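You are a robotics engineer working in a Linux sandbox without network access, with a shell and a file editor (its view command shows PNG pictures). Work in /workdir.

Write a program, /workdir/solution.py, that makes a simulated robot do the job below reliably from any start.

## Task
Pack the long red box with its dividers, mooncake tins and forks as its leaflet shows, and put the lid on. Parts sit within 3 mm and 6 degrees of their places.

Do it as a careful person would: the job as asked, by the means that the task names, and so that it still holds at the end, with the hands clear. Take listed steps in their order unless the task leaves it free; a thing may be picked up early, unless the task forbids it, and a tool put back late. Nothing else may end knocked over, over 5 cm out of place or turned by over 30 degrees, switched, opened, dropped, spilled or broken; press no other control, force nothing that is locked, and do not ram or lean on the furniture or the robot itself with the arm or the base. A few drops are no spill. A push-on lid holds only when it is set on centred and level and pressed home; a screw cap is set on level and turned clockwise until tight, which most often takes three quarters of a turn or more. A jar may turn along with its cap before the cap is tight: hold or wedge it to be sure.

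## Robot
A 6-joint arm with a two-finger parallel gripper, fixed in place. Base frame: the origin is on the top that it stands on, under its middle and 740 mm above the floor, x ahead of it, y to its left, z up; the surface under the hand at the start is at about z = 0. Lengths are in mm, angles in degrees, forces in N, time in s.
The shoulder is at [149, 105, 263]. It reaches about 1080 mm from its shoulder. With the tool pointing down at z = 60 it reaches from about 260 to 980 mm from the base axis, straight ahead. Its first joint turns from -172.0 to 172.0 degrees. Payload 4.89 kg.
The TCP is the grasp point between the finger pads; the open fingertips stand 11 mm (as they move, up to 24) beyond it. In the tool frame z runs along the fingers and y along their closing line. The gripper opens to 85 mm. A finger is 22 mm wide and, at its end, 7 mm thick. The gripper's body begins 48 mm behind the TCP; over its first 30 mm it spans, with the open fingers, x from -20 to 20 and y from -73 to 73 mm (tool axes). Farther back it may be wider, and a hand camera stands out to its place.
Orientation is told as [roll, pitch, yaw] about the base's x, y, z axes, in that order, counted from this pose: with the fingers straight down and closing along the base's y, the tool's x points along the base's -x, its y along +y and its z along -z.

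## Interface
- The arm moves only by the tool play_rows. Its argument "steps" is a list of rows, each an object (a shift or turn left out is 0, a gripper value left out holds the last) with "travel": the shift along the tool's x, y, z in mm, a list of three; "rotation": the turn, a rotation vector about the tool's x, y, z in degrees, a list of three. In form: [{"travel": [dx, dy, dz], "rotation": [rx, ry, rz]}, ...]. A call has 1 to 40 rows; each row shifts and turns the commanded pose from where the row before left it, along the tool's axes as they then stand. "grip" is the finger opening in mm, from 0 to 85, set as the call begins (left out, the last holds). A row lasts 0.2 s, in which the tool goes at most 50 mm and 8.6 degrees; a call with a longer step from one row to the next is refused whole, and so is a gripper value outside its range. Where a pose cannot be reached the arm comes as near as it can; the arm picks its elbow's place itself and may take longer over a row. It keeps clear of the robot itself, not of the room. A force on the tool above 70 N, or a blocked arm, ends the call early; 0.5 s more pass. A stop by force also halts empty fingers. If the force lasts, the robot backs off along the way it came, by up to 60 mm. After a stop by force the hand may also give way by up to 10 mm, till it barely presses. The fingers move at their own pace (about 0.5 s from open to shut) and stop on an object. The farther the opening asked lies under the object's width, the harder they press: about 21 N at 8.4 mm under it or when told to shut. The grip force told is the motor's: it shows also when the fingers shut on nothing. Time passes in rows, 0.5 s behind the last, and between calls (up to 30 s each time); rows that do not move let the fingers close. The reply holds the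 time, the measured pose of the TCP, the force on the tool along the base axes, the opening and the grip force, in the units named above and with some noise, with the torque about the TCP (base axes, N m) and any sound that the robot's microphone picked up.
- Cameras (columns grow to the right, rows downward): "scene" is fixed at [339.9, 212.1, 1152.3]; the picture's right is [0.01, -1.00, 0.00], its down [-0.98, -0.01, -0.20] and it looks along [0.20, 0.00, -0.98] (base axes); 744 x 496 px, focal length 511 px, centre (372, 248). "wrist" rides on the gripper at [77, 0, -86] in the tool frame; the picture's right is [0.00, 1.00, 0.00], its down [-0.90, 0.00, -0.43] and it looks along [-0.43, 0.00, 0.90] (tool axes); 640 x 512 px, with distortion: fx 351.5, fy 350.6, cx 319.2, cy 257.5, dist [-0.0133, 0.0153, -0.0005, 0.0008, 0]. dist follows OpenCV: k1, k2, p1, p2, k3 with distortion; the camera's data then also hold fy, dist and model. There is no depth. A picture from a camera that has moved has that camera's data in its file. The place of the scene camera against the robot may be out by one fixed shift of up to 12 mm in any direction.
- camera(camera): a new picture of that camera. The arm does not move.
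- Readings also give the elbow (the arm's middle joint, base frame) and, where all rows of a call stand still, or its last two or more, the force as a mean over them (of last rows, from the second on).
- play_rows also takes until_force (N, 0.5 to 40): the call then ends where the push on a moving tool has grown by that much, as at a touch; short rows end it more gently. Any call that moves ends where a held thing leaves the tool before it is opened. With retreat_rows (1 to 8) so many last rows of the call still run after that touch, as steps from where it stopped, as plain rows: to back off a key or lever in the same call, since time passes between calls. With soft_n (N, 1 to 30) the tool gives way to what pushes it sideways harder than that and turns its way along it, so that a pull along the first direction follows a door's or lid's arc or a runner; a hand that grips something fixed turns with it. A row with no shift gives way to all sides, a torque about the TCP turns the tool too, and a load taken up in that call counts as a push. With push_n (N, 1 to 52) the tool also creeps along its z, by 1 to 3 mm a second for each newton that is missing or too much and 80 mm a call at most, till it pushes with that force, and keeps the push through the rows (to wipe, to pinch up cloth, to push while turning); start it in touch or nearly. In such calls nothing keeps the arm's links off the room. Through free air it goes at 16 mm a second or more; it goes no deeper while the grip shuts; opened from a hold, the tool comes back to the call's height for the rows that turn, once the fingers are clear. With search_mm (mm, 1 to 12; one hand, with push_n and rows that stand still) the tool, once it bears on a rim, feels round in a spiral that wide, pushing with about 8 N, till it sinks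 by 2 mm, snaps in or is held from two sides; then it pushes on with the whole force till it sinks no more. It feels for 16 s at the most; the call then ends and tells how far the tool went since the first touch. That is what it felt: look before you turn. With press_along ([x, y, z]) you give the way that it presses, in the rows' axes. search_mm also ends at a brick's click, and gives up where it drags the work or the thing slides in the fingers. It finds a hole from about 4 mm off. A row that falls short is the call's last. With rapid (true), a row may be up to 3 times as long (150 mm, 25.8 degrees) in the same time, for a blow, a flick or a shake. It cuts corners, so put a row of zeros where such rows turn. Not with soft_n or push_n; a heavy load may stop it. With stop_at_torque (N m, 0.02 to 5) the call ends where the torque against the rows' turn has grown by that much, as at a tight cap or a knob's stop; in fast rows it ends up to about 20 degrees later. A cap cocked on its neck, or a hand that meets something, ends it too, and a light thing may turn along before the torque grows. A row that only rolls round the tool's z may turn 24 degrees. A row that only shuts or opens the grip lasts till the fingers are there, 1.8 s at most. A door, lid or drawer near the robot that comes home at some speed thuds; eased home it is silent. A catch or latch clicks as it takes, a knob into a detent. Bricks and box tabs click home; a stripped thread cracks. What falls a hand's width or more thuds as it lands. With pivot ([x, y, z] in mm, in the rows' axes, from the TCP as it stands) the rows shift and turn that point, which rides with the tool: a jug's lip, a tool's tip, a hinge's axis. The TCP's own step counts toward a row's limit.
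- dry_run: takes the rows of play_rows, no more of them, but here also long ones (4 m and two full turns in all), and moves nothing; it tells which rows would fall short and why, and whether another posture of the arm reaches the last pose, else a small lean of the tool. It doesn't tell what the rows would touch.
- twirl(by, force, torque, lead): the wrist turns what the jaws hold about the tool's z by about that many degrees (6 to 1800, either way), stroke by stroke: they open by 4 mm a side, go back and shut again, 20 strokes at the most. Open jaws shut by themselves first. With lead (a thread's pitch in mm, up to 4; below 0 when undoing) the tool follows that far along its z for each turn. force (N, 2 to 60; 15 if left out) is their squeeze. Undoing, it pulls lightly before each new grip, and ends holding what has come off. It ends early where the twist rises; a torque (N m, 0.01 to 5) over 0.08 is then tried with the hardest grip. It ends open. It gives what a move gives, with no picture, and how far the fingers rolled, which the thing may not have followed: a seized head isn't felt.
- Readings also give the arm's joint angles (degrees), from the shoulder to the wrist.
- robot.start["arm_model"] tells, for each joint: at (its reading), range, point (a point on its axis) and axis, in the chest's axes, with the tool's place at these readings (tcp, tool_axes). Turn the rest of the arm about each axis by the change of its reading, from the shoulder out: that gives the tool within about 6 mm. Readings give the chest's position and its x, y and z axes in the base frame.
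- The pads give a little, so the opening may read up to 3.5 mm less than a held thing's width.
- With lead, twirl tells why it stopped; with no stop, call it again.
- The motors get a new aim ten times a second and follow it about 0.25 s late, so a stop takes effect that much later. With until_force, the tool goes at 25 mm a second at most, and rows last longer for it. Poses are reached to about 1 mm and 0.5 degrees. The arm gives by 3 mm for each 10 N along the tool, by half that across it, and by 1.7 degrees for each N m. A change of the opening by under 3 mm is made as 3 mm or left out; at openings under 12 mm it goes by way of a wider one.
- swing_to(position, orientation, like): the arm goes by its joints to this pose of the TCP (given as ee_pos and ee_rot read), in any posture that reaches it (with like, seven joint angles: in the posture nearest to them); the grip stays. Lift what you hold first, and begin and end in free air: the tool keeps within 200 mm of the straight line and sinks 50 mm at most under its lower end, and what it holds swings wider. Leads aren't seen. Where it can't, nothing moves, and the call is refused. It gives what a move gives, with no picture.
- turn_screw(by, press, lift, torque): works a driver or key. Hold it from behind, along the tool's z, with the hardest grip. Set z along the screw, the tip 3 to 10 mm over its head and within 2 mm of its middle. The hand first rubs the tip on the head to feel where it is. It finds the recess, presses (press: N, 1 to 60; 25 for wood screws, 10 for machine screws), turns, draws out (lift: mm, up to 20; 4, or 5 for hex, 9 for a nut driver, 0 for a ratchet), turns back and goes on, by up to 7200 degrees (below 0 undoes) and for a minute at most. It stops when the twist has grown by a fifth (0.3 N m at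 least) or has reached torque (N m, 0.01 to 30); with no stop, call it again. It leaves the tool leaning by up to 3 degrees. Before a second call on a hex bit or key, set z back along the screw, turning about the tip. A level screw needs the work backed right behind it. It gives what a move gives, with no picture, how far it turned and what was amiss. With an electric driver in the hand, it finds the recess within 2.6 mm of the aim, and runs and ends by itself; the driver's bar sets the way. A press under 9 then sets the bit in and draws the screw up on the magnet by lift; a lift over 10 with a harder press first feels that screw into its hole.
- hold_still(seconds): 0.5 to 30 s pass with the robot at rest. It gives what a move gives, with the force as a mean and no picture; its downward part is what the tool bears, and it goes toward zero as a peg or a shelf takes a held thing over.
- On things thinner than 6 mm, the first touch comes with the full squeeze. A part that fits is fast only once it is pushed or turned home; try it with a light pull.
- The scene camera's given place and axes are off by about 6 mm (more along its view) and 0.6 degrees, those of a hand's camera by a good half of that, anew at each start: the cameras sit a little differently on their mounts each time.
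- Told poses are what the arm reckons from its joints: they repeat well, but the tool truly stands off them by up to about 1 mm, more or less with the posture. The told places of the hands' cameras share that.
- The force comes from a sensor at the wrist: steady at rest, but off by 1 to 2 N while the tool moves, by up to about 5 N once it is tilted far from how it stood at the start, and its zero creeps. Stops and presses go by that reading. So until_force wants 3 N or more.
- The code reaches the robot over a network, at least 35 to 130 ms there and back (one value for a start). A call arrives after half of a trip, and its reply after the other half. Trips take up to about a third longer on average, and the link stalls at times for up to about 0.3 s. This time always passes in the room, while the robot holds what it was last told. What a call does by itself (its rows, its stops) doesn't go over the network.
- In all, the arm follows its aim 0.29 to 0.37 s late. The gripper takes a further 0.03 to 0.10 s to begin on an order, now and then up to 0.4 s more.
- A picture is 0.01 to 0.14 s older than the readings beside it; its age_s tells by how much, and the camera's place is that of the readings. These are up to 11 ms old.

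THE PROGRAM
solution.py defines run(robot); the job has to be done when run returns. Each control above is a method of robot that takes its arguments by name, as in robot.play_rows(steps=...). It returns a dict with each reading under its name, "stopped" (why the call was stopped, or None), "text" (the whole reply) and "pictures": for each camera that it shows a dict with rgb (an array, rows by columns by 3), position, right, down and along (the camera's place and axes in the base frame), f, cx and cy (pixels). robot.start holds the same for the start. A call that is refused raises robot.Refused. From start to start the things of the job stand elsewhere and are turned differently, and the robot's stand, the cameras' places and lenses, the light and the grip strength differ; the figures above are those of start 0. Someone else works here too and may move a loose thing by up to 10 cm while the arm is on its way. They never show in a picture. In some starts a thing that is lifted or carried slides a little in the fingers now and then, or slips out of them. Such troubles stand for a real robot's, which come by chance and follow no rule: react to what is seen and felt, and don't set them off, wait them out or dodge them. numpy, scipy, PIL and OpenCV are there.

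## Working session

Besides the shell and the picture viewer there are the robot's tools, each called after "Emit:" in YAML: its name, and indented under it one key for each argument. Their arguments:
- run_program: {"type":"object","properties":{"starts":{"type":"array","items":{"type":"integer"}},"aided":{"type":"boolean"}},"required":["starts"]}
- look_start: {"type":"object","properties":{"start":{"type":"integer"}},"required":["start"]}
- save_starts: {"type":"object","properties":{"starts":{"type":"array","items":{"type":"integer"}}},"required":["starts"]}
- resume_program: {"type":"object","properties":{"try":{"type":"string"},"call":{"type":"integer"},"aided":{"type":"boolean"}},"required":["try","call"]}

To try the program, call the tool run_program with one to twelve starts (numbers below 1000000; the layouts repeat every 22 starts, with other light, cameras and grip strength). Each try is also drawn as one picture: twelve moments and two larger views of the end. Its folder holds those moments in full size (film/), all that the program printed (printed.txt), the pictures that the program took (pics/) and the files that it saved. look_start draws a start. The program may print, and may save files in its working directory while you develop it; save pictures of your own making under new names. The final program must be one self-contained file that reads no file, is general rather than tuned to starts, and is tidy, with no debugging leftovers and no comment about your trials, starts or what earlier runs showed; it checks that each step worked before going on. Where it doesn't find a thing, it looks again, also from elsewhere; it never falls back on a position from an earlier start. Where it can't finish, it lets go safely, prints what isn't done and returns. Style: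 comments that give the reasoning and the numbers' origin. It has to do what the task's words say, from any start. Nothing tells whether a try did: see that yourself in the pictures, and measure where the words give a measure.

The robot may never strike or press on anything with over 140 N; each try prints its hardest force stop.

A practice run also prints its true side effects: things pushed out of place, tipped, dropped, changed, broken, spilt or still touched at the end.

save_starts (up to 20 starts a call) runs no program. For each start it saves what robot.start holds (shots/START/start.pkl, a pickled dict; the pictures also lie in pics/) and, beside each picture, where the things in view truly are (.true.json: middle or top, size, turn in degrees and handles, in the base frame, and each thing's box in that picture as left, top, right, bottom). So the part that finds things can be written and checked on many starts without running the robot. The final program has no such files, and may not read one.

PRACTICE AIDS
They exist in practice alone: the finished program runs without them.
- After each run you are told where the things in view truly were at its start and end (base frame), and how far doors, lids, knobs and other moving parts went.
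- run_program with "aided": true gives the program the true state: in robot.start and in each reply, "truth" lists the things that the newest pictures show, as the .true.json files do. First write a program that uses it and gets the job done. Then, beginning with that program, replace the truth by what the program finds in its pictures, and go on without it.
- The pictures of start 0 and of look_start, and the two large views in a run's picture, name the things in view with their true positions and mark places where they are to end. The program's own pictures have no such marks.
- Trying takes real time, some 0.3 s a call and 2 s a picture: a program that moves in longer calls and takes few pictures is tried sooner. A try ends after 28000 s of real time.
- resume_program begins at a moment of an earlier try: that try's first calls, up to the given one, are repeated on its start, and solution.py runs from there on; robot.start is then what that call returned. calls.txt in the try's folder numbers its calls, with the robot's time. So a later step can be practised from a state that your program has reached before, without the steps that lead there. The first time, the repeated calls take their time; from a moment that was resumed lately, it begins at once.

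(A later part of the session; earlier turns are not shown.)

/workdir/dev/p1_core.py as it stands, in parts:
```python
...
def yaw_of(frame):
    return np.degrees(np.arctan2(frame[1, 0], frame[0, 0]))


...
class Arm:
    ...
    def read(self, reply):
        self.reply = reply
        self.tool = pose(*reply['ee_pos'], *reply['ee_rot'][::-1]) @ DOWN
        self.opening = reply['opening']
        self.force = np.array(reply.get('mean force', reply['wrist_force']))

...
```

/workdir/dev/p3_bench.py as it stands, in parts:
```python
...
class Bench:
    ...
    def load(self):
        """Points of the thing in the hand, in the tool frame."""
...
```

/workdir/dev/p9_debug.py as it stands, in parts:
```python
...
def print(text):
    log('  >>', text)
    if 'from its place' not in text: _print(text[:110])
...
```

```bash
cd /workdir/dev; cat p3_bench.py
```

```text
# --------------------------------------------------------------------------
# What is where
# --------------------------------------------------------------------------

class Thing:
    def __init__(self, kind, frame):
        self.kind, self.frame = kind, frame
        self.in_hand = None         # its frame in the tool's, while it is held
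        self.origin = frame         # where it was taken from
        self.tried = []             # the holds that have been used on it

    @property
    def position(self):
        return self.frame[:3, 3]

    def corners(self):
        return apply(self.frame, self.kind.corners())

    def solids(self):
        if self.kind is BOX:
            walls = ([(x, 0, 3, 134) for x in (-144.7, PARTITION, 144.7)]
                     + [(0, y, 292, 3) for y in (-65.7, 65.7)])
            # The floor is taken a little low, so that it doesn't hide the foot of what stands on it.
            return ([Solid(self.frame @ pose(x, y), (*size, 34)) for x, y, *size in walls]
                    + [Solid(self.frame, (302, 145, FLOOR - 2))])
        knob = [Solid(self.frame, (28, 28, 64), True)] if self.kind is LID else []
        return [self.kind.solid(self.frame)] + knob


class Cloud:
    """Whatever else stands on the table (leaflets, posts, its raised edge), as points."""

    def __init__(self, points):
        self.tree = cKDTree(points)

    def distance(self, points):
        # The points are good to about 3 mm; far ones don't matter.
        return np.minimum(self.tree.query(points, distance_upper_bound=120)[0], 120) - 3


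class Bench:
    """Keeps track of the things, and looks for them."""

    # How many there are of each kind that is searched for; the dividers come with their holder.
    WANTED = {LID: 1, BOX: 1, HOLDER: 1, CARTON: 1, RED: 2, GOLD: 2, GREEN: 2, BLUE: 2}

    def __init__(self, robot):
        self.robot, self.arm = robot, Arm(robot)
        self.things, self.sightings, self.held = [], [], None
        # Things whose place is no longer known, and places where a thing turned out not to be.
        self.lost, self.mirages = [], []
        self.points = np.zeros((0, 3))
        self.mount = np.eye(4)
        self.camera = inv(self.arm.tool) @ View(robot.start['pictures']['wrist']).told
        # The scene camera is aimed at the work.
        scene = View(robot.start['pictures']['scene'])
        self.middle = scene.eye - scene.camera[:3, 2] * scene.eye[2] / scene.camera[2, 2]
        self.start = self.arm.tool
        # Until the table has been surveyed, only the air from the starting height up counts as free.
        self.unknown = [Solid(pose(), (4000, 4000, self.start[2, 3] - 30))]

    def all(self, kind):
        return [thing for thing in self.things if thing.kind is kind and thing not in self.lost]

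    @property
    def box(self):
        return next(thing for thing in self.things if thing.kind is BOX)

    def solids(self, without=()):
        return ([solid for thing in self.things if thing is not self.held and thing not in without
                 for solid in thing.solids()] + self.unknown + [Cloud(self.points)])

    def screens(self, subject):
        """What may hide part of a thing's outline."""
        return [solid for thing in self.things
                if thing is not subject and norm(thing.position - subject.position) < 300
                for solid in thing.solids()]

    def load(self):
        """Points of the thing in the hand, in the tool frame."""
        if self.held is None:
            return None
        corners = apply(self.held.in_hand, self.held.kind.corners())
        if self.held.kind.is_round:
            return corners
        return np.vstack([np.linspace(corners[k], corners[(k + 2) % 8], 9) for k in range(8)])

    def travel(self, goal):
        self.arm.travel(goal, self.solids(), self.load())

    def strain(self, tools):
        """How awkward each tool pose is, on a scale where a degree of lean counts 1.

        A wall may stand right behind the table, so the hand should stay over the
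        ground that the robot and the things found enclose.
        """
        q = np.nan_to_num(self.arm.kin.joints(tools))
        now = np.nan_to_num(self.arm.kin.joints(self.arm.tool[None]))[0]
        ground = np.vstack([self.middle, self.start[:3, 3], self.arm.kin.origin, (0, 100, 0)]
                           + [thing.corners() for thing in self.things])
        sides = ConvexHull(ground[:, :2]).equations
        bulk = hand_spheres(85)[-8:]
        centres = bulk[:, :3] @ tools[:, :2, :3].transpose(0, 2, 1) + tools[:, None, :2, 3]
        beyond = ((centres @ sides[:, :2].T + sides[:, 2]).max(2) + bulk[:, 3]).max(1)
        return (np.degrees(np.arccos(np.clip(-tools[:, 2, 2], -1, 1)))
                + 0.02 * np.abs(q[:, 5] - now[5]) + 0.5 * np.maximum(np.abs(q[:, 2] - 86) - 64, 0)
                + 0.5 * np.maximum(beyond - 50, 0))

    # ----- looking

    def look(self, past_load=True):
        """A wrist picture with the hand masked, and the thing in it too unless that is the subject."""
        view = View(self.robot.camera(camera='wrist')['pictures']['wrist'], self.mount)
        view.hide_hand(self.arm.tool, self.arm.opening)
        if self.held is not None:
            self.held.frame = self.arm.tool @ self.held.in_hand
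            if past_load:
                view.hide(self.held.corners())
        return view

    def look_at(self, points, distance, avoid=(), yaw=None):
        """Takes the wrist camera to where it sees the points, and not from the places to avoid."""
        target = points.mean(0)
        # The fingers hide the picture's lower corners, so the aim lies 11 degrees above its middle.
        aim = apply(self.camera, distance * np.array([0, -0.19, 0.98]))
        turns = np.array(list(itertools.product(np.arange(0, 360, 15.0), range(-45, 46, 15))))
        tools = np.array([pose(*target, *turn) @ DOWN @ pose(*-aim) for turn in turns])
        cameras = tools @ self.camera
        seen = (points - cameras[:, None, :3, 3]) @ cameras[:, :3, :3]
        across, down = np.abs(seen[..., 0]) / seen[..., 2], seen[..., 1] / seen[..., 2]
        hidden = (across > 0.85) | (np.abs(down) > 0.68) | ((down > 0.12) & (across > 0.33))
        sight = (cameras[:, :3, 3] - target) / distance
        room = clearance(self.arm.kin, tools, 85, self.solids(), self.load())
        cost = (0.6 * self.strain(tools) + 0.4 * np.degrees(np.arccos(sight[:, 2].clip(-1, 1)))
                + 60 * hidden.mean(1) + np.maximum(40 - room, 0))
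        if yaw is not None:
            cost += 0.3 * np.abs(wrap(turns[:, 0] - yaw))
        for eye in avoid:
            # Glare is gone some 25 degrees away.
            cost += 120 * np.maximum(0.45 - norm(sight - (eye - target) / norm(eye - target), axis=1), 0)
        for best in np.argsort(cost)[:6]:
            if room[best] > 15 and self.arm.route(tools[best], self.solids(), self.load()) is not None:
                self.travel(tools[best])
                if self.held is None and self.arm.opening < 80:
                    self.arm.grip(85)
                return self.look()
        raise Trouble('there is no place to look from')

    def seated(self, kind, frame):
        """The frame on the level at which such a thing stands there."""
        levels = [SEATS[other.kind].get(kind, 0) for other in self.things
                  if other.kind in SEATS and other.kind.covers(apply(inv(other.frame), frame[:3, 3]))]
        return pose(*frame[:2, 3], max(levels, default=0), yaw_of(frame))

    def is_taken(self, kind, frame, thing=None):
        """Whether another thing of that kind is known there; the lid can pass for the box."""
        return any(other is not thing and other.kind.covers(apply(inv(other.frame), frame[:3, 3]), 5)
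                   for other in self.all(kind) + self.all(LID) * (kind is BOX) if other is not self.held)

    def detect(self, view, centre):
        """Enters the things that a view shows and that are still missing."""
        for kind in self.missing():
            for likeness, frame in kind.spot(view, (*centre[:2], 0), 420, 3):
                frame, quality = kind.measure(view, self.seated(kind, frame))
                if (quality < kind.GOOD or kind not in self.missing() or self.is_taken(kind, frame)
                        or any(false is kind and norm(place - frame[:3, 3]) < 30 for false, place in self.mirages)
                        or kind is HOLDER and likeness < 0.42
                        or kind is BOX and max(partition_shown(view, frame @ pose(yaw=turn))
                                               for turn in (0, 180)) < 12):
                    continue
                self.enter(kind, self.seated(kind, frame), view)

    def enter(self, kind, frame, view):
        for thing in self.lost:
            if thing.kind is kind:
                self.lost.remove(thing)
                self.moved(thing, frame)
                return
        self.things.append(Thing(kind, frame))
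        self.sightings.append((self.things[-1], view))
        if kind is HOLDER:
            self.things += [Thing(divider, frame @ slot) for divider, slot in HOLDER.slots]

    def missing(self):
        return [kind for kind, count in self.WANTED.items() if len(self.all(kind)) < count]

    def overview(self, target, distance=520, avoid=()):
        """Three pictures round a corner, for the things in view and for all that stands tall."""
        views = [self.look_at(target + np.pad(rectangle(130, 130)[:4], ((0, 0), (0, 1))), distance, avoid)]
        here = self.arm.tool
        # Steps of 45 mm across the line of sight; of each two, the one with more room is taken.
        for axis in self.camera[:3, :2].T:
            steps = np.array([here @ pose(*axis * side) for side in (-45, 45)])
            room = np.minimum(clearance(self.arm.kin, steps, 85, self.solids()), 40)
            step = steps[(room - self.strain(steps)).argmax()]
            if self.arm.route(step, self.solids(), self.load()) is not None:
                self.travel(step)
                views.append(self.look())
        for view in views[::2]:
            self.detect(view, target)
        if len(views) == 3:
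            self.add_points(stereo(views))
        return views[0]

    def add_points(self, points):
        """Keeps the points above the table that have company and aren't the robot's own."""
        points = points[(points[:, 2] > 30) & (points[:, 2] < self.start[2, 3])]
        points = points[np.min([solid.distance(points) for solid in FIXED_SOLIDS[1:]], 0) > 25]
        company = cKDTree(points).query_ball_point(points, 7, return_length=True)
        cells = np.round(points[company >= 10] / 4)
        self.points = np.unique(np.vstack([self.points, 4 * cells]), axis=0)
        self.drop_points()

    def drop_points(self):
        """Drops specks, and the job's own things, which are kept track of one by one.

        Stereo puts points on an outline up to 30 mm too high.
        """
        for thing in self.things:
            ghost = Solid(thing.frame, thing.kind.size + (0, 0, 30), thing.kind.is_round)
            self.points = self.points[ghost.distance(self.points) > 14]
        tree = cKDTree(self.points)
        _, group = connected_components(tree.sparse_distance_matrix(tree, 9), directed=False)
        self.points = self.points[np.bincount(group)[group] >= 15]

    def hints(self):
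        """Where the scene camera suggests that the missing things are, then places all round."""
        scene = View(self.robot.camera(camera='scene')['pictures']['scene'])
        hits = [(likeness, frame[:3, 3]) for kind in self.missing()
                for likeness, frame in kind.spot(scene, self.middle, 700, self.WANTED[kind])
                if likeness > 0.45 and not any(norm(thing.position - frame[:3, 3]) < 50
                                               for thing in self.all(kind))]
        return ([place for _, place in sorted(hits, key=lambda hit: -hit[0])]
                + [thing.position for thing in self.all(HOLDER)]
                + [apply(pose(*self.middle, turn), (330, 0, 0)) for turn in (0, 180, 60, 240, 120, 300)])

    def search(self, visited):
        """Takes overviews until nothing is missing; a place is looked at from two sides at most."""
        for most in (1, 2):
            while self.missing():
                for place in self.hints():
                    earlier = [eye for there, eye in visited if norm(there - place) < 120]
                    if len(earlier) < most:
                        break
                else:
                    break
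                try:
                    visited.append((place, self.overview(place, avoid=earlier).eye))
                except Trouble:
                    visited.append((place, place + (0, 0, 1)))
            if self.missing():
                self.mirages = []
        if self.missing():
            raise Trouble('not found: ' + ', '.join(map(str, self.missing())))

    def survey(self):
        """Finds all things and obstacles, and calibrates the wrist camera on the box."""
        visited = [(self.middle, self.overview(self.middle).eye)]
        self.search(visited)
        # Obstacles matter wherever the hand will work.
        for thing in self.things:
            if min(norm(place - thing.position) for place, _ in visited) > 230:
                visited.append((thing.position, self.overview(thing.position).eye))
        # The leaflet's top is out of such views, so the nearest tall thing gets one of its own.
        tall = self.points[self.points[:, 2] > 120]
        if len(tall):
            near = norm(tall - self.middle, axis=1)
            self.overview(np.append(tall[near < near.min() + 200, :2].mean(0), 150), 480)
        self.unknown = []
        self.drop_points()
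        self.calibrate()
        for thing, view in self.sightings:
            view.camera = view.told @ self.mount
            if thing is not self.box:
                self.recognise(thing, view)

    def calibrate(self):
        box = self.box
        for _ in range(3):
            self.locate(box)
            yaw = yaw_of(box.frame)
            views = [self.look_at(apply(box.frame, BOX.corners() * 0.5 + (x, 0, 10)), distance, yaw=yaw + turn)
                     for x, distance, turn in ((-50, 220, 90), (50, 220, 90), (0, 300, 180),
                                               (50, 200, 270), (-50, 280, 270), (0, 190, 0))]
            self.mount, frame, quality = calibrate(views, box.frame)
            if quality > Plain.GOOD:
                box.frame = max((frame, frame @ pose(yaw=180)),
                                key=lambda turned: sum(partition_shown(view, turned) for view in views))
                return
            self.mount = np.eye(4)
        raise Trouble('the views of the box do not agree')

    # ----- following the things

    def moved(self, thing, frame):
        """Enters a thing's new frame; what stands in it has gone along."""
        # These are measured by their outline, which is the same both ways round.
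        if thing.kind in (BOX, LONG, SHORT) and abs(yaw_of(inv(thing.frame) @ frame)) > 90:
            frame = frame @ pose(yaw=180)
        for other in self.things:
            inside = thing.kind.covers(apply(inv(thing.frame), other.position)) and other.position[2] > 3
            if thing.kind in (BOX, HOLDER) and inside and other not in (thing, self.held):
                other.frame = frame @ inv(thing.frame) @ other.frame
        thing.frame = frame

    def confirm(self, thing, view, spread=(4, 4, FIXED, FIXED, FIXED, 2)):
        """Measures a thing that should be where it was; tells whether it is."""
        frame, quality, error = fit(thing.kind, [view], thing.frame, spread, (7, 4, 3, 2, 2),
                                    self.screens(thing))
        # A divider's slot fixes it lengthwise; the box has to show an end.
        if (quality < Kind.STILL_THERE or gap(thing.frame, frame)[0] > 5
                or thing.kind is BOX and error[0] > 0.6):
            return False
        self.moved(thing, frame)
        return True

    def recognise(self, thing, view):
        """Measures a thing at or near its last place; someone may have moved it by up to 100 mm."""
        kind, old = thing.kind, self.seated(thing.kind, thing.frame)
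        if isinstance(kind, Plain) and self.confirm(thing, view):
            return True

        def guesses():
            yield old
            yield from (frame for _, frame in kind.spot(view, old[:3, 3], 140, 3))

        for guess in guesses():
            frame, quality = kind.measure(view, self.seated(kind, guess))
            if quality > kind.GOOD and not self.is_taken(kind, frame, thing):
                self.moved(thing, self.seated(kind, frame))
                return True
        return False

    def close_look(self, thing):
        """Looks at a thing from close by; failing that, from other sides and from farther off."""
        distance = 150 + 0.4 * thing.kind.size[0]
        eyes = []
        for farther in (0, 60, 150, 220):
            view = self.look_at(thing.corners(), distance + farther, eyes)
            if self.recognise(thing, view):
                return view
            eyes.append(view.eye)
        return None

    def locate(self, thing):
        """Measures a thing and returns the view; if it isn't near its last place, searches the table."""
        for _ in range(3):
            if thing not in self.lost:
                view = self.close_look(thing)
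                if view is not None:
                    return view
                self.lost.append(thing)
                self.mirages.append((thing.kind, thing.position))
            self.search([])
        raise Trouble(f'the {thing.kind} is not to be found')
```

```bash
cd /workdir/dev; cat p4_job.py; cat p9_debug.py; cat lib.py; cat build.sh rep.sh
```

```text
# --------------------------------------------------------------------------
# The job
# --------------------------------------------------------------------------

class Grip:
    """How a kind of part is taken."""

    def __init__(self, width, wide, tight, loose, tips, offsets, yaws, spread, drop=0, rolls=(0,)):
        """width is the part's between the pads; wide, tight and loose are the openings asked to
        come, to hold and to let go; tips is the fingertips' height on the part; offsets, yaws and
        rolls are where along it and how turned the hand may be; spread is how far it may then sit
        off in the fingers; drop is how far above its seat it may be let go."""
        self.width, self.wide, self.tight, self.loose = width, wide, tight, loose
        self.spread, self.drop = spread, drop
        choices = list(itertools.product(offsets, yaws, (0, 6, -6, 12, -12, 20, -20, 30, -30, 40, -40), rolls))
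        # The hand leans about its closing line, which lowers one corner of the 22 mm pads.
        # Rolled, it has to reach deeper for its upper finger to bear.
        self.holds = np.array([pose(0, 0, tips + 11 * np.sin(np.radians(abs(lean))) - abs(roll) / 4, yaw)
                               @ pose(-offset, pitch=lean, roll=roll) @ DOWN @ pose(z=-fingertip(width))
                               for offset, yaw, lean, roll in choices])
        # Held off its middle, a part is apt to swing in the fingers; a roll is the last resort.
        self.cost = np.array([0.15 * abs(offset) + 40 * bool(roll) for offset, _, _, roll in choices])


# A held divider is seen edge-on, which shows neither its height nor its slope.
EDGE_ON = 3, 1, FIXED, FIXED, FIXED, 0.4
# Tins and carton are held by the part that stands above the box's rim.  The carton cracks in a
# full grip, so it gets 2.5 mm of squeeze, about 7 N.
TIN_GRIP = Grip(51, 68, 41, 58, 30.5, [0], np.arange(0, 360, 7.5), (3, 3, 3, 4, 4, 4), drop=2)
GRIPS = {**dict.fromkeys(TINS, TIN_GRIP),
         LONG: Grip(3, 18, 0, 13, 11, range(0, 101, 5), (0, 180), EDGE_ON),
         SHORT: Grip(3, 18, 0, 13, 11, [*range(-45, -16, 4), *range(17, 46, 4)], (0, 180), EDGE_ON),
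         CARTON: Grip(24, 40, 21.5, 33, 25, range(-48, 49, 12), (0, 180), (3, 1, 3, FIXED, 4, 1), drop=7,
                      rolls=(0, 12, -12, 20, -20)),
         LID: Grip(28, 50, 15, 45, 45, [0], (90, 270), (2, 2, 2, 3, 2, 3))}

# The leaflet's steps, with each part's place in the box's frame, whose +x end is the fork bay.
# The main bay's middle is at x = -16, and its cells are 64.5 by 66.2 mm apart.
COLUMNS = -16 + 64.5 * np.array([-1.5, -0.5, 0.5, 1.5])
DIVIDERS = [(LONG, pose(-16, 0, FLOOR))] + [(SHORT, pose(-16 + 64.5 * notch, 0, FLOOR, 90)) for notch in (-1, 0, 1)]
CONTENTS = [(tin, pose(COLUMNS[column], 33.1 * row, FLOOR)) for tin, column, row in (
    (GOLD, 2, 1), (GOLD, 1, -1), (RED, 3, 1), (RED, 0, -1),
    (BLUE, 0, 1), (BLUE, 3, -1), (GREEN, 1, 1), (GREEN, 2, -1))] + [(CARTON, pose(129, 0, FLOOR, 90))]
# Each stage hides the one before, which is therefore inspected once more as a whole.
STAGES = DIVIDERS, CONTENTS, [(LID, pose(z=12))]


class Goal:
    """A place in the box, which follows the box, or else a place on the table."""

    def __init__(self, place, box=None):
        self.place, self.box = place, box

    def frame(self):
        return self.place if self.box is None else self.box.frame @ self.place


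class Packer:
    TRIES = 8

    def __init__(self, robot):
        self.bench = Bench(robot)
        self.arm = self.bench.arm
        self.done = []

    # ----- planning

    def room(self, thing, tools, opening, heights):
        """Clearance from the box or holder and their contents, and from everything else."""
        bench = self.bench
        exact = [other for other in bench.things if other is not thing
                 and (other.kind in (BOX, HOLDER) or other.position[2] > 3)]
        groups = [solid for other in exact for solid in other.solids()], bench.solids(exact + [thing])
        return [np.min([clearance(self.arm.kin, shifted(tools, z=height), opening, solids)
                        for height in heights], 0) for solids in groups]

    def effort(self, thing, tools, opening, heights):
        """The cost of working at each tool pose; infinite where there is no room."""
        exact, rough = self.room(thing, tools, opening, heights)
        cost = self.bench.strain(tools) + 2 * np.maximum(18 - rough, 0) + 2 * np.maximum(2.5 - exact, 0)
        return np.where((exact > 0.8) & (rough > 0), cost, np.inf)

    def skew(self, kind, holds):
        """How far from straight down the camera sees a held divider's end, in degrees.

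        A divider has 1.4 mm of end play.  Seen from straight above, its end shows
        where it is, however high it sits in the fingers.
        """
        cameras = holds @ self.bench.camera
        sight = kind.size * [0.5, 0, 1] * np.sign(holds[:, :3, 0] + [0, 0, 2]) - cameras[:, :3, 3]
        seen = np.einsum('ni,nij->nj', sight, cameras[:, :3, :3])
        return np.where(seen[:, 1] > -0.66 * seen[:, 2],
                        np.degrees(np.arctan2(np.abs(sight[:, 0]), -sight[:, 2])), np.inf)

    def choose(self, thing, goals):
        """The best hold (tool pose in the thing's frame) with the goal that it suits, or None."""
        grip = GRIPS[thing.kind]
        if thing is self.bench.held:
            holds, take = inv(thing.in_hand)[None], np.zeros(1)
        else:
            take = grip.cost + self.effort(thing, thing.frame @ grip.holds, grip.wide, (0, 16, 32, 50))
            if isinstance(thing.kind, Divider):
                take += self.skew(thing.kind, grip.holds)
            # Whatever spoilt an earlier try, glare or something in the way, may spare another hold.
            for hold in thing.tried:
                take += 8 * (norm((grip.holds - hold)[:, :3] * (1, 1, 1, 0.03), axis=(1, 2)) < 0.6)
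            holds, take = grip.holds[take < np.inf], take[take < np.inf]
        if not len(holds):
            raise Trouble(f'the {thing.kind} cannot be reached')
        if not goals:
            return None
        # What is held askew is too uncertain for the box.
        askew = np.where(np.abs(holds[:, 2, 1]) > 0.17, np.inf, 0)
        costs = np.array([take + self.effort(thing, goal.frame() @ holds, grip.loose, (grip.drop, 30, 60))
                          + (askew if goal.box else 0) for goal in goals])
        goal, hold = np.unravel_index(costs.argmin(), costs.shape)
        return (holds[hold], goals[goal]) if costs.min() < np.inf else None

    def free_spots(self, thing):
        """Places on the open table between the things, in easy reach, for a change of grip."""
        bench, kin = self.bench, self.arm.kin
        x, y = np.meshgrid(*[np.arange(-450, 451, 20)] * 2)
        spots = bench.box.position * (1, 1, 0) + np.column_stack([x.ravel(), y.ravel(), np.zeros(x.size)])
        sides = ConvexHull(np.vstack([other.corners() for other in bench.things])[:, :2]).equations
        spots = spots[(spots[:, :2] @ sides[:, :2].T + sides[:, 2]).max(1) < -25]
        room = np.min([solid.distance(spots + (0, 0, z)) for z in (5, 45, 90)
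                       for solid in bench.solids([thing]) + FIXED_SOLIDS[1:]], 0)
        room[BOX.covers(apply(inv(bench.box.frame), spots))] = 0
        room -= thing.kind.size[0] / 2
        reach = norm(spots[:, :2] - kin.origin[:2], axis=1)
        cost = (4 * np.maximum(55 - room, 0) + np.maximum(np.abs(reach - 570) - 200, 0)
                + 0.1 * norm(spots - thing.position, axis=1))
        spots = spots[room > 15][np.argsort(cost[room > 15])[:12:4]]

        def bearing(point):
            return np.degrees(np.arctan2(point[1] - kin.origin[1], point[0] - kin.origin[0]))

        yaw = yaw_of(thing.frame) - bearing(thing.position)
        return [Goal(pose(*spot, yaw + bearing(spot) + turn)) for spot in spots for turn in (0, 45, -45)]

    # ----- handling

    def take(self, thing, hold):
        """Grips the thing and lifts it clear."""
        bench, arm, grip = self.bench, self.arm, GRIPS[thing.kind]
        thing.tried.append(hold)
        arm.grip(grip.wide)
        bench.travel(shifted(thing.frame @ hold, z=50))
        if not bench.confirm(thing, bench.look()):
            raise Trouble(f'the {thing.kind} is not where it was')
        target = thing.frame @ hold
        arm.settle(shifted(target, z=26))
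        if not arm.feel(target, 3):
            raise Trouble(f'the fingers met something on their way to the {thing.kind}')
        arm.grip(grip.tight)
        # The pads give, so the opening may read up to 3.5 mm less than the width.
        if not max(grip.width - 4, 1.5) < arm.opening < grip.width + 2.5:
            raise Trouble(f'the fingers did not shut on the {thing.kind}')
        bench.held, thing.in_hand, thing.origin = thing, inv(hold), thing.frame
        thing.in_hand[2, 3] += (inv(arm.tool) @ target)[2, 3]
        # A slow lift clears the box's rim, or as much as the robot's overhanging plate allows.
        lifts = np.array([shifted(arm.tool, z=height) for height in range(32, 8, -4)])
        arm.move(lifts[(clearance(arm.kin, lifts, grip.width, [], bench.load()) > 4).argmax()], 6)

    def in_hand(self, thing):
        """Measures how the thing sits in the fingers; returns the view, or None if it didn't show."""
        view = self.bench.look(past_load=False)
        pad = apply(inv(thing.in_hand), (0, 0, 15))
        # It may have slid down by more than a fit can follow.
        slides = [0] if isinstance(thing.kind, Divider) else [0, 5, 10]
        frame, quality, error = max((fit(thing.kind, [view], shifted(thing.frame, z=-slide),
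                                         GRIPS[thing.kind].spread, (16, 12, 8, 5, 3, 2, 2), pivot=pad)
                                     for slide in slides), key=lambda found: found[1])
        if quality < Kind.STILL_THERE or error[0] > 1:
            return None
        thing.frame, thing.in_hand = frame, inv(self.arm.tool) @ frame
        view.hide(thing.corners())
        return view

    def hover(self, thing, goal, aside=0, turn=0):
        """Takes the held thing over its goal, or as far as can be to the camera's side of it."""
        bench = self.bench
        # From higher up, the box's ends show beside the lid.
        tool = shifted(goal.frame() @ pose(yaw=turn) @ inv(thing.in_hand), z=85 if thing.kind is LID else 62)
        tools = np.array([shifted(tool, *share * aside * tool[:2, 0]) for share in (1, 0.7, 0.4, 0)])
        room = clearance(self.arm.kin, tools, self.arm.opening, bench.solids(), bench.load())
        bench.travel(tools[np.minimum(room, Arm.MARGIN + 2).argmax()])

    def line_up(self, thing, goal):
        """Measures the held thing and the box from over the goal; returns the tool pose that seats it."""
        bench, is_divider = self.bench, isinstance(thing.kind, Divider)
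        # A divider's end shows best against the box's dark floor, and the lid has to leave part
        # of the box in sight.  A turn takes the glare off a print.
        for turn in (0, 30, -30):
            self.hover(thing, goal, -33 * (is_divider or thing.kind is LID), turn)
            view = self.in_hand(thing)
            if view is not None:
                break
        else:
            if is_divider:
                self.level(thing)
            raise Trouble(f'the {thing.kind} does not show in the hand')
        if goal.box is not None:
            if is_divider:
                self.hover(thing, goal, 40)
                view = bench.look()
            if not bench.confirm(goal.box, view):
                self.find_box(thing)
                self.hover(thing, goal)
        return goal.frame() @ inv(thing.in_hand)

    def find_box(self, thing):
        """Takes a better look at the box with a thing in the hand; only the lid is too big for that."""
        box, before = self.bench.box, self.bench.box.frame
        if thing.kind is LID:
            self.put(thing, Goal(thing.origin))
        self.bench.locate(box)
        if thing.kind is LID or gap(before, box.frame)[0] > 3:
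            raise Trouble('the box was not where it had been')

    def level(self, thing):
        """Presses a held divider onto two of the box's walls, which levels it at a known height."""
        bench, arm = self.bench, self.arm
        pad = apply(inv(thing.in_hand), (0, 0, 15))[0]
        # The long one spans the box at a slant; a short one spans a corner, the pads halfway.
        if thing.kind is LONG:
            rests = [pose(z=34, yaw=yaw) for yaw in (45, 135, 225, 315)]
        else:
            rests = [pose(118 * end, 39 * side, 34, turn - 45 * end * side) @ pose(-pad)
                     for end in (-1, 1) for side in (-1, 1) for turn in (0, 180)]
        tools = bench.box.frame @ np.array(rests) @ inv(thing.in_hand)
        target = tools[self.effort(thing, tools, 3, (0, 40)).argmin()]
        bench.travel(shifted(target, z=40))
        if arm.feel(shifted(target, z=-8), 3, 10):
            raise Trouble(f'the {thing.kind} did not come to rest on the box')
        thing.in_hand = inv(arm.tool) @ target @ thing.in_hand
        arm.move(shifted(arm.tool, z=20), 8)

    def thread(self, thing, target):
        """Gets a divider's ends inside the box's walls; returns the tool pose that seats it from there.

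        It has only 1 mm of end play.  So one end dips in first, 3 mm short of its wall, and
        slides up against that; the other end, 12 mm higher, is then sure to clear its own.
        """
        arm, length, rim = self.arm, thing.kind.size[0], BOX.size[2] - FLOOR
        # The end that is farther from the pads leads, as that one may have sagged.
        side = -np.sign(apply(inv(thing.in_hand), (0, 0, 15))[0])
        end = pose(side * length / 2, 0, 5)

        def dipped(along, depth, rise):
            return (target @ thing.in_hand @ pose(side * along, 0, rim - depth) @ end
                    @ pose(pitch=side * np.degrees(rise / length)) @ inv(thing.in_hand @ end))

        steps = np.array([dipped(-3, -10, 12), dipped(-3, 5, 12), dipped(1, 5, 12), dipped(1, 5, 0)])
        if np.isnan(arm.kin.joints(steps)).any():
            return target
        arm.settle(steps[0])
        if arm.feel(steps[1], 2):
            arm.move(steps[2], 2)
            arm.move(steps[3], 4)
        return dipped(0.5, rim, 0)

    def put(self, thing, goal):
        """Sets the held thing down at the goal and lets go."""
        bench, arm, grip = self.bench, self.arm, GRIPS[thing.kind]
        target = self.line_up(thing, goal)
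        # Where the fingers would meet the box first, they stop short and the part drops home.
        steps = np.array([shifted(target, z=height) for height in range(20)])
        short = (self.room(thing, steps, grip.loose, [0])[0] > 1).argmax()
        arm.move(shifted(target, z=55), 25)
        if isinstance(thing.kind, Divider) and goal.box is not None:
            target = self.thread(thing, target)
        else:
            arm.settle(shifted(target, z=34))
        # What has to be right down is felt onto its seat.  A tin would shift under that push.
        arm.feel(shifted(target, z=short or (-0.5 if grip.drop else -4)), 2)
        if arm.tool[2, 3] - target[2, 3] - short > 2.5:
            arm.move(shifted(target, z=62), 8)
            if isinstance(thing.kind, Divider):
                self.level(thing)
            raise Trouble(f'the {thing.kind} caught on something')
        if thing.kind is LID and goal.box is not None:
            # The arm gives by 3 mm for each 10 N, so this presses the lid home.
            arm.feel(shifted(target, z=-10), 2, 15)
            arm.move(target)
        arm.grip(grip.loose)
        bench.held, thing.frame = None, goal.frame()
        arm.move(shifted(arm.tool, z=40), 8)

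    def recover(self):
        """Gets the hand clear after a step that failed."""
        bench, arm = self.bench, self.arm
        thing = bench.held
        if thing is not None and arm.opening < max(GRIPS[thing.kind].width - 4, 1.5):
            frame = arm.tool @ thing.in_hand
            bench.held, thing.frame = None, pose(*frame[:2, 3], 0, yaw_of(frame))
        if bench.held is None:
            arm.grip(min(arm.opening + 10, 85))
        arm.play(line(arm.tool, shifted(arm.tool, z=np.clip(110 - arm.tool[2, 3], 0, 60)), 8))

    # ----- the steps

    @staticmethod
    def ways(kind, place):
        """A divider fits both ways round."""
        return [place, place @ pose(yaw=180)] if isinstance(kind, Divider) else [place]

    def error(self, thing, place):
        """How far a thing's middle is from its place in the box, in mm and degrees."""
        middle = pose(z=thing.kind.size[2] / 2)
        return min((gap(thing.frame @ middle, self.bench.box.frame @ turned @ middle)
                    for turned in self.ways(thing.kind, place)), key=lambda error: error[1])

    def is_placed(self, thing, place, view):
        bench = self.bench
        if self.error(thing, place)[0] > 20:
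            return False
        bench.confirm(bench.box, view)
        # A divider was felt to reach the floor, but its foot may have slid sideways.
        spread = (0.5, 3, FIXED, 6, FIXED, 2) if isinstance(thing.kind, Divider) else RESTING
        if thing.kind is CARTON:
            spread = 10, 10, 5, FIXED, 5, 10
        frame, quality, _ = fit(thing.kind, [view], thing.frame, spread, (5, 3, 2, 2), bench.screens(thing))
        distance, angle = self.error(Thing(thing.kind, frame), place)
        print(f'{thing.kind}: {distance:.1f} mm and {angle:.1f} degrees from its place')
        return quality > thing.kind.GOOD and distance < 2.2 and angle < 4

    def plan(self, thing, place):
        """The hold and the goal for the next move: into the box, or else to a change of grip."""
        choice = (self.choose(thing, [Goal(way, self.bench.box) for way in self.ways(thing.kind, place)])
                  or self.choose(thing, self.free_spots(thing)))
        if choice is None:
            raise Trouble(f'no grip suits the {thing.kind}')
        return choice

    def pack(self, thing, place):
        """Brings a part to its place; returns the view that shows it there."""
        bench = self.bench
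        for _ in range(self.TRIES):
            try:
                if bench.held is None:
                    view = bench.locate(thing)
                    if self.is_placed(thing, place, view):
                        return view
                hold, goal = self.plan(thing, place)
                if bench.held is None:
                    self.take(thing, hold)
                self.put(thing, goal)
            except Trouble as trouble:
                print(f'Trying again: {trouble}')
                self.recover()
        raise Trouble(f'the {thing.kind} could not be put in its place')

    def run(self):
        bench = self.bench
        bench.survey()
        for stage in STAGES:
            parts = []
            for kind, place in stage:
                thing = min((thing for thing in bench.all(kind) if thing not in self.done),
                            key=lambda thing: norm(thing.position - bench.box.position))
                view = self.pack(thing, place)
                self.done.append(thing)
                parts.append((thing, place))
            # A later part may have shifted an earlier one.
            for thing, place in parts[-2::-1]:
                if not self.is_placed(thing, place, view):
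                    view = self.pack(thing, place)

    def give_up(self):
        """Sets down what is still held, where it came from if need be, and lifts the hand clear."""
        bench, arm, thing = self.bench, self.arm, self.bench.held
        if thing is not None:
            for goal in [*self.free_spots(thing)[::3], Goal(thing.origin)]:
                with contextlib.suppress(Trouble):
                    self.put(thing, goal)
                    break
            else:
                with contextlib.suppress(Trouble):
                    arm.feel(shifted(arm.tool, z=-arm.tool[2, 3]), 3)
                bench.held = None
        self.recover()


def run(robot):
    packer = Packer(robot)
    try:
        packer.run()
        print('The box is packed and its lid is on.')
    except (Trouble, robot.Refused) as trouble:
        packer.give_up()
        left = [kind for stage in STAGES for kind, _ in stage][len(packer.done):]
        print(f"Not done: {trouble}. Still to pack: {', '.join(map(str, left))}.")


# ======== development only ========
import pickle, time, traceback
np.set_printoptions(precision=1, suppress=True, linewidth=160)
LOG = open('log.txt', 'w')
STATE = {'n': 0}; VIEWS = []
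_print = print
def log(*a):
    _print(*a, file=LOG, flush=True)
def tw(m): return np.r_[m[:3, 3], Rotation.from_matrix(m[:3, :3]).as_rotvec(degrees=True)]
class Spy:
    def __init__(self, robot):
        self.robot, self.start, self.Refused = robot, robot.start, robot.Refused
    def __getattr__(self, name):
        def call(**k):
            STATE['n'] += 1
            r = getattr(self.robot, name)(**k)
            if name == 'camera':
                b = STATE.get('bench'); STATE['pic'] = STATE.get('pic', 0) + 1
                log(f"  #{STATE['n']} camera {k['camera']} p{STATE['pic']}")
                if b: VIEWS.append(dict(n=STATE['n'], tool=b.arm.tool, opening=b.arm.opening, truth=r.get('truth'), t=b.arm.reply['time_s'], mount=b.mount, held=b.held and (b.things.index(b.held), b.held.in_hand), things=[(t.kind.name, t.frame) for t in b.things]))
            elif r.get('stopped') or r.get('heard') or any('reach' in key for key in r):
                log(f"  #{STATE['n']} {name} t={r.get('time_s')} pos={r.get('ee_pos')} open={r.get('opening')} F={r.get('wrist_force')} stopped={str(r.get('stopped')).replace('the force on the tool changed by as much as was asked; the commanded pose now lies on the row', 'FORCE').replace(chr(39) + 's line, as far along as the tool got', '')} heard={r.get('heard')}", [(key, r[key]) for key in r if 'reach' in key])
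            return r
        return call
_fit = fit
def fit(kind, views, frame, *a, **k):
    r = _fit(kind, views, frame, *a, **k)
    import sys
    who = sys._getframe(1).f_code.co_name
    if who not in ('measure', 'detect') and not (who == '<genexpr>' and r[1] < .5): log(f'    fit[{who}] {kind} q={r[1]:.2f} d={tw(inv(frame) @ r[0])} sd={r[2]}')
    return r
def traced(cls, name, show):
    f = getattr(cls, name)
    def g(self, *a, **k):
        log(f"{name} #{STATE['n']} t={self.arm.reply['time_s']} cpu={time.process_time():.0f}", show(self, *a))
        STATE['bench'] = getattr(self, 'bench', self)
        if name in SAVE: dump(self.bench if hasattr(self, 'bench') else self, f"state{STATE['n']}.pkl")
        try:
            r = f(self, *a, **k)
            return r
        except Trouble as e:
            log(f'  TROUBLE in {name}: {e}'); raise
    setattr(cls, name, g)
SAVE = ('pack',)
def dump(b, file):
    pickle.dump(dict(things=[(t.kind.name, t.frame) for t in b.things], points=b.points.astype(np.int16), mount=b.mount, middle=b.middle, start=b.start, camera=b.camera, tool=b.arm.tool), open(file, 'wb'))
def th(t): return f'{t.kind} at {t.position} yaw {yaw_of(t.frame):.1f}'
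def hd(h): return f'hold {h[:3, 3]} yaw {yaw_of(h @ DOWN):.0f} lean {tilt_of(h @ DOWN):.0f}'
traced(Bench, 'overview', lambda s, t, *a: f'{t} missing {list(map(str, s.missing()))}')
traced(Bench, 'calibrate', lambda s: f'{len(s.points)} points')
traced(Bench, 'locate', lambda s, t: th(t))
traced(Packer, 'pack', lambda s, k, p, *a: f'{k.kind} mount {tw(s.bench.mount)}')
traced(Packer, 'take', lambda s, t, h, *a: th(t) + ' ' + hd(h))
traced(Packer, 'put', lambda s, t, g, *a: f'open {s.arm.opening} grip {s.arm.reply["grip_force"]}')
traced(Packer, 'level', lambda s, t: '')
_moved = Bench.moved
def moved(self, thing, frame):
    if gap(thing.frame, frame)[0] > 8: log(f'  MOVED {thing.kind} {tw(inv(thing.frame) @ frame)}')
    _moved(self, thing, frame)
Bench.moved = moved
traced(Packer, 'recover', lambda s: f'open {s.arm.opening} at {s.arm.tool[:3, 3]}')
def print(text):
    log('  >>', text)
    if 'from its place' not in text: _print(text[:110])
_run = run
def run(robot):
    try: _run(Spy(robot))
    finally: pickle.dump(VIEWS, open('views.pkl', 'wb'))
    log(f'end cpu={time.process_time():.0f}')
import pickle,json,time,glob,sys
exec(open('/workdir/dev/p1_core.py').read()+open('/workdir/dev/p2_vision.py').read())
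np.set_printoptions(precision=2,suppress=True,linewidth=160)
KN={'long red box':BOX,'long gold divider':LONG,'short gold divider':SHORT,'fork carton':CARTON,'red mooncake tin':RED,'gold mooncake tin':GOLD,'green mooncake tin':GREEN,'blue mooncake tin':BLUE,'long red lid':LID,'divider holder':HOLDER}
def truths(tr):
    out=[]
    for t in tr:
        k=KN.get(t['name'])
        if k: out.append((k,pose(*t['centre'][:2],t['foot_top_z'][0],t['yaw']+(90 if k in(CARTON,HOLDER) else 0))))
    return out
def wview(pic,rd,mount=np.eye(4)):
    v=View(pic,mount); v.hide_hand(v.camera@inv(NOM),rd['opening']); return v
NOM=pose(77,0,-86); NOM[:3,:3]=Rotation.from_matrix(np.array([[0,1,0],[-.9019,0,-.4319],[-.4319,0,.9019]]).T).as_matrix()
STARTS=[4,5,6,8,10,12,14,16,20,21]
def data(s): return pickle.load(open(f'/workdir/runs/007_start{s}/data.pkl','rb'))
def show(v):
    im=v.image[...,:3].copy(); im[v.image[...,3]<.95]+=[0,60,0]; return np.clip(im,0,255).astype(np.uint8)
def draw(im,v,kind,frame,col=(0,255,255),sc=1):
    c=kind.corners(); q=(v.pixels(apply(frame,c))+.5)*sc-.5
    cv2.polylines(im,[np.int32(q[1::2]*16)],True,col,1,cv2.LINE_AA,4)
    cv2.polylines(im,[np.int32(((v.pixels(apply(frame,[[0,0,kind.size[2]],[kind.size[0]/2,0,kind.size[2]]]))+.5)*sc-.5)*16)],False,col,1,cv2.LINE_AA,4)
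def mont(ims,cols,sc=1,f='/tmp/m.png'):
    ims=[cv2.resize(i,None,fx=sc,fy=sc,interpolation=cv2.INTER_AREA) for i in ims]
    h=max(i.shape[0] for i in ims);w=max(i.shape[1] for i in ims)
    ims=[np.pad(i,((0,h-i.shape[0]),(0,w-i.shape[1]),(0,0))) for i in ims]
    while len(ims)%cols: ims.append(ims[0]*0)
    cv2.imwrite(f,np.vstack([np.hstack(ims[k:k+cols]) for k in range(0,len(ims),cols)])[...,::-1])
import os
KIND={k.name:k for k in KN.values()}
def picture(run,p):
    f=sorted(x for x in glob.glob(f'/workdir/runs/{run}/pics/*.png') if '/000_' not in x)[p-1]
    d=json.load(open(f[:-3]+'json')); d['rgb']=cv2.imread(f)[...,::-1].copy(); return d
def runview(run,p,mask=True):
    s=pickle.load(open(f'/workdir/runs/{run}/views.pkl','rb'))[p-1]
    v=View(picture(run,p),s['mount'])
    if mask: v.hide_hand(s['tool'],s['opening'])
    s['things']=[(KIND[n],f) for n,f in s['things']]
    if s['held']:
        i,h=s['held']; s['things'][i]=(s['things'][i][0],s['tool']@h)
    return v,s
#!/bin/bash
cd /workdir/dev
cat p1_core.py p2_vision.py p3_bench.py p4_job.py > ../solution.py
[ "$1" = final ] || cat p9_debug.py >> ../solution.py
python -c "import ast;ast.parse(open('../solution.py').read())" && python -m pyflakes ../solution.py 2>/dev/null; wc -l ../solution.py
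#!/bin/bash
# short report of runs: troubles, moves, worst placed
for d in "$@"; do d=/workdir/runs/$(basename $d); echo "== $(basename $d) worst: $(grep -h 'from its place' $d/log.txt | sed 's/.*: \(.*\) mm and \(.*\) deg.*/\1 \2/' | awk '{if($1>a)a=$1; if($2>b)b=$2} END{print a" mm "b" deg, n="NR}')"; grep -n "TROUBLE\|MOVED\|heard=[^N]" $d/log.txt | cut -c1-120 | head -${N:-6}; done
```

```bash
cd /workdir/runs; grep -n "TROUBLE" 022_start35/log.txt | head -3; n=$(grep -n "TROUBLE" 022_start35/log.txt | head -1 | cut -d: -f1); sed -n "$((n-10)),$((n+8))p" 022_start35/log.txt | cut -c1-170; echo ------; n=$(grep -n "cannot be reached" 022_start37/log.txt | head -1 | cut -d: -f1); sed -n "$((n-8)),$((n+2))p" 022_start37/log.txt | cut -c1-170; echo -----;  n=$(grep -n "TROUBLE" 022_start38/log.txt | head -1 | cut -d: -f1); sed -n "$((n-8)),$((n+22))p" 022_start38/log.txt | cut -c1-200
```

```text
179:  TROUBLE in put: there is no clear way for the arm
183:  TROUBLE in put: there is no clear way for the arm
187:  TROUBLE in put: there is no clear way for the arm
    fit[confirm] box q=1.00 d=[-1.5 -0.8 -0.  -0.  -0.   0.1] sd=[0.1 0.  0.  0.  0.  0. ]
    fit[is_placed] gold tin q=0.96 d=[ 2.4  0.7 -0.9 -0.4 -0.9 -0.2] sd=[0.1 0.  0.1 0.1 0.1 0. ]
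  >> gold tin: 1.4 mm and 1.2 degrees from its place
pack #242 t=486.8 cpu=58 red tin mount [-0.8 -2.2 -1.7  0.2  0.  -0.4]
locate #242 t=486.8 cpu=58 red tin at [596.7 -78.5   0. ] yaw 71.3
  #244 camera wrist p66
take #244 t=489.2 cpu=60 red tin at [596.5 -78.3   0. ] yaw 71.3 hold [-4.4 -5.7 53.9] yaw -128 lean 20
  #247 camera wrist p67
    fit[confirm] red tin q=0.98 d=[ 0.2 -0.  -0.   0.  -0.  -0.1] sd=[0. 0. 0. 0. 0. 0.]
put #254 t=510.1 cpu=61 open 51.2 grip 27.2
  TROUBLE in put: there is no clear way for the arm
  >> Trying again: there is no clear way for the arm
recover #254 t=510.1 cpu=63 open 51.2 at [600.5 -83.6  85.1]
put #255 t=514.1 cpu=63 open 51.2 grip 27.5
  TROUBLE in put: there is no clear way for the arm
  >> Trying again: there is no clear way for the arm
recover #255 t=514.1 cpu=65 open 51.2 at [600.2 -83.8 110.4]
put #256 t=517.5 cpu=65 open 51.2 grip 27.0
  TROUBLE in put: there is no clear way for the arm
------
locate #205 t=387.8 cpu=66 gold tin at [ 496.9 -197.3    6. ] yaw -3.4
  #208 camera wrist p55
    fit[confirm] box q=0.98 d=[ 0.9  0.2 -0.   0.  -0.  -0. ] sd=[0.1 0.  0.  0.  0.  0. ]
    fit[is_placed] gold tin q=0.96 d=[-1.1 -0.1 -0.8  0.3 -0.1  0. ] sd=[0.  0.  0.  0.1 0.1 0. ]
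  >> gold tin: 0.8 mm and 1.0 degrees from its place
pack #208 t=391.1 cpu=67 gold tin mount [ 2.8 -1.3  7.4 -0.1 -0.2  0. ]
locate #208 t=391.1 cpu=67 gold tin at [1010.5 -312.1    0. ] yaw 144.4
  #211 camera wrist p56
  >> Trying again: the gold tin cannot be reached
recover #211 t=401.8 cpu=68 open 85.1 at [ 954.2 -258.2   51.9]
locate #213 t=406.2 cpu=68 gold tin at [1010.7 -311.3    0. ] yaw 144.5
-----
take #86 t=167.5 cpu=45 short divider at [253.2 147.4   5. ] yaw -1.2 hold [22.1  0.  37.1] yaw 0 lean 12
  #89 camera wrist p35
    fit[confirm] short divider q=0.75 d=[ 0.6 -0.3 -0.  -0.   0.  -0. ] sd=[0.1 0.  0.  0.  0.  0. ]
put #96 t=185.7 cpu=45 open 2.9 grip 28.6
  #98 camera wrist p36
    fit[<genexpr>] short divider q=0.75 d=[ 1.7 -0.3 -0.   0.  -0.  -0.1] sd=[0.1 0.1 0.  0.  0.  0.1]
  #100 camera wrist p37
    fit[confirm] box q=1.00 d=[ 0.3  0.2 -0.  -0.   0.   0.1] sd=[0.1 0.  0.  0.  0.  0. ]
  TROUBLE in put: a move ended early: out of reach
  >> Trying again: a move ended early: out of reach
recover #108 t=208.1 cpu=46 open 3.2 at [132.  432.2  73.4]
put #109 t=210.2 cpu=46 open 2.9 grip 28.8
  #111 camera wrist p38
    fit[<genexpr>] short divider q=0.75 d=[-5.7 -0.1 -0.   0.  -0.   0. ] sd=[0.1 0.1 0.  0.  0.  0.1]
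  #113 camera wrist p39
    fit[confirm] box q=1.00 d=[ 0.1 -0.9 -0.  -0.   0.   0.2] sd=[0.1 0.  0.  0.  0.  0. ]
  TROUBLE in put: a move ended early: out of reach
  >> Trying again: a move ended early: out of reach
recover #121 t=228.3 cpu=46 open 3.2 at [127.8 433.3  73. ]
put #122 t=230.4 cpu=46 open 2.9 grip 28.7
  #124 camera wrist p40
    fit[<genexpr>] short divider q=0.75 d=[ 1.   0.3 -0.  -0.  -0.  -0.2] sd=[0.1 0.1 0.  0.  0.  0.1]
  #126 camera wrist p41
    fit[confirm] box q=0.98 d=[ 0.1 -0.1 -0.  -0.   0.  -0. ] sd=[0.1 0.  0.  0.  0.  0. ]
  TROUBLE in put: a move ended early: out of reach
  >> Trying again: a move ended early: out of reach
recover #134 t=248.3 cpu=46 open 3.2 at [129.  432.9  72.3]
put #135 t=250.4 cpu=46 open 2.9 grip 29.2
  #137 camera wrist p42
    fit[<genexpr>] short divider q=0.75 d=[ 0.3 -0.1 -0.   0.  -0.   0. ] sd=[0.1 0.1 0.  0.  0.  0.1]
  #139 camera wrist p43
```

```bash
cd /workdir/runs; ls 022_start38; sed -n 104,108p 022_start38/calls.txt | cut -c1-400; cat > /tmp/a.py <<'E'
exec(open('/workdir/dev/lib.py').read())
import pickle
for run in ('022_start35','022_start37'):
    fs=sorted(glob.glob(f'/workdir/runs/{run}/state*.pkl'),key=lambda f:int(f.split('state')[1][:-4]))
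    s=pickle.load(open(fs[-1],'rb'))
    print(run,fs[-1][-12:],len(s['points']))
    for n,f in s['things']: print('  ',n,f[:3,3].round(),round(yaw_of(f)))
E
python /tmp/a.py
```

```text
calls.txt
film
film.png
log.txt
pics
printed.txt
solution.py
state174.pkl
state205.pkl
state236.pkl
state261.pkl
state286.pkl
state311.pkl
state336.pkl
state377.pkl
state419.pkl
state441.pkl
state466.pkl
state491.pkl
state493.pkl
state53.pkl
state84.pkl
views.pkl
104 199.5 s play_rows
105 200.8 s play_rows
106 203.5 s play_rows
107 205.2 s play_rows
108 208.1 s play_rows
022_start35 state242.pkl 17703
   lid [ 479. -451.    0.] 179
   red tin [597. -78.   0.] 71
   red tin [ 681. -227.    0.] -11
   gold tin [ 463. -255.    6.] -174
   gold tin [ 523. -184.    6.] -175
   green tin [ 680. -495.    0.] -16
   green tin [ 839. -243.    0.] -83
   blue tin [ 714. -396.    0.] -76
   box [ 477. -222.   -0.] -175
   fork carton [ 163. -258.    9.] -84
   blue tin [ 966. -477.    0.] 116
   divider holder [ 208. -331.    0.] -84
   long divider [ 493. -221.    6.] 6
   short divider [ 558. -214.    6.] 95
   short divider [ 494. -220.    6.] 95
   short divider [ 430. -226.    6.] 96
022_start37 state208.pkl 17006
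   lid [ 473. -413.    0.] -177
   box [ 480. -229.    0.] -3
   red tin [ 967. -409.    0.] -56
   red tin [633. -74.   0.] -112
   gold tin [ 499. -197.    6.] -3
   green tin [ 679. -435.    0.] 90
   green tin [ 852. -171.    0.] 7
   blue tin [ 779. -565.    0.] 132
   blue tin [ 856. -251.    0.] -85
   gold tin [1011. -312.    0.] 144
   divider holder [ 198. -322.    0.] -98
   long divider [ 464. -229.    6.] -4
   short divider [ 399. -224.    6.] -93
   short divider [ 464. -228.    6.] -93
   short divider [ 529. -232.    6.] -93
   fork carton [ 176. -243.    9.] -98
```

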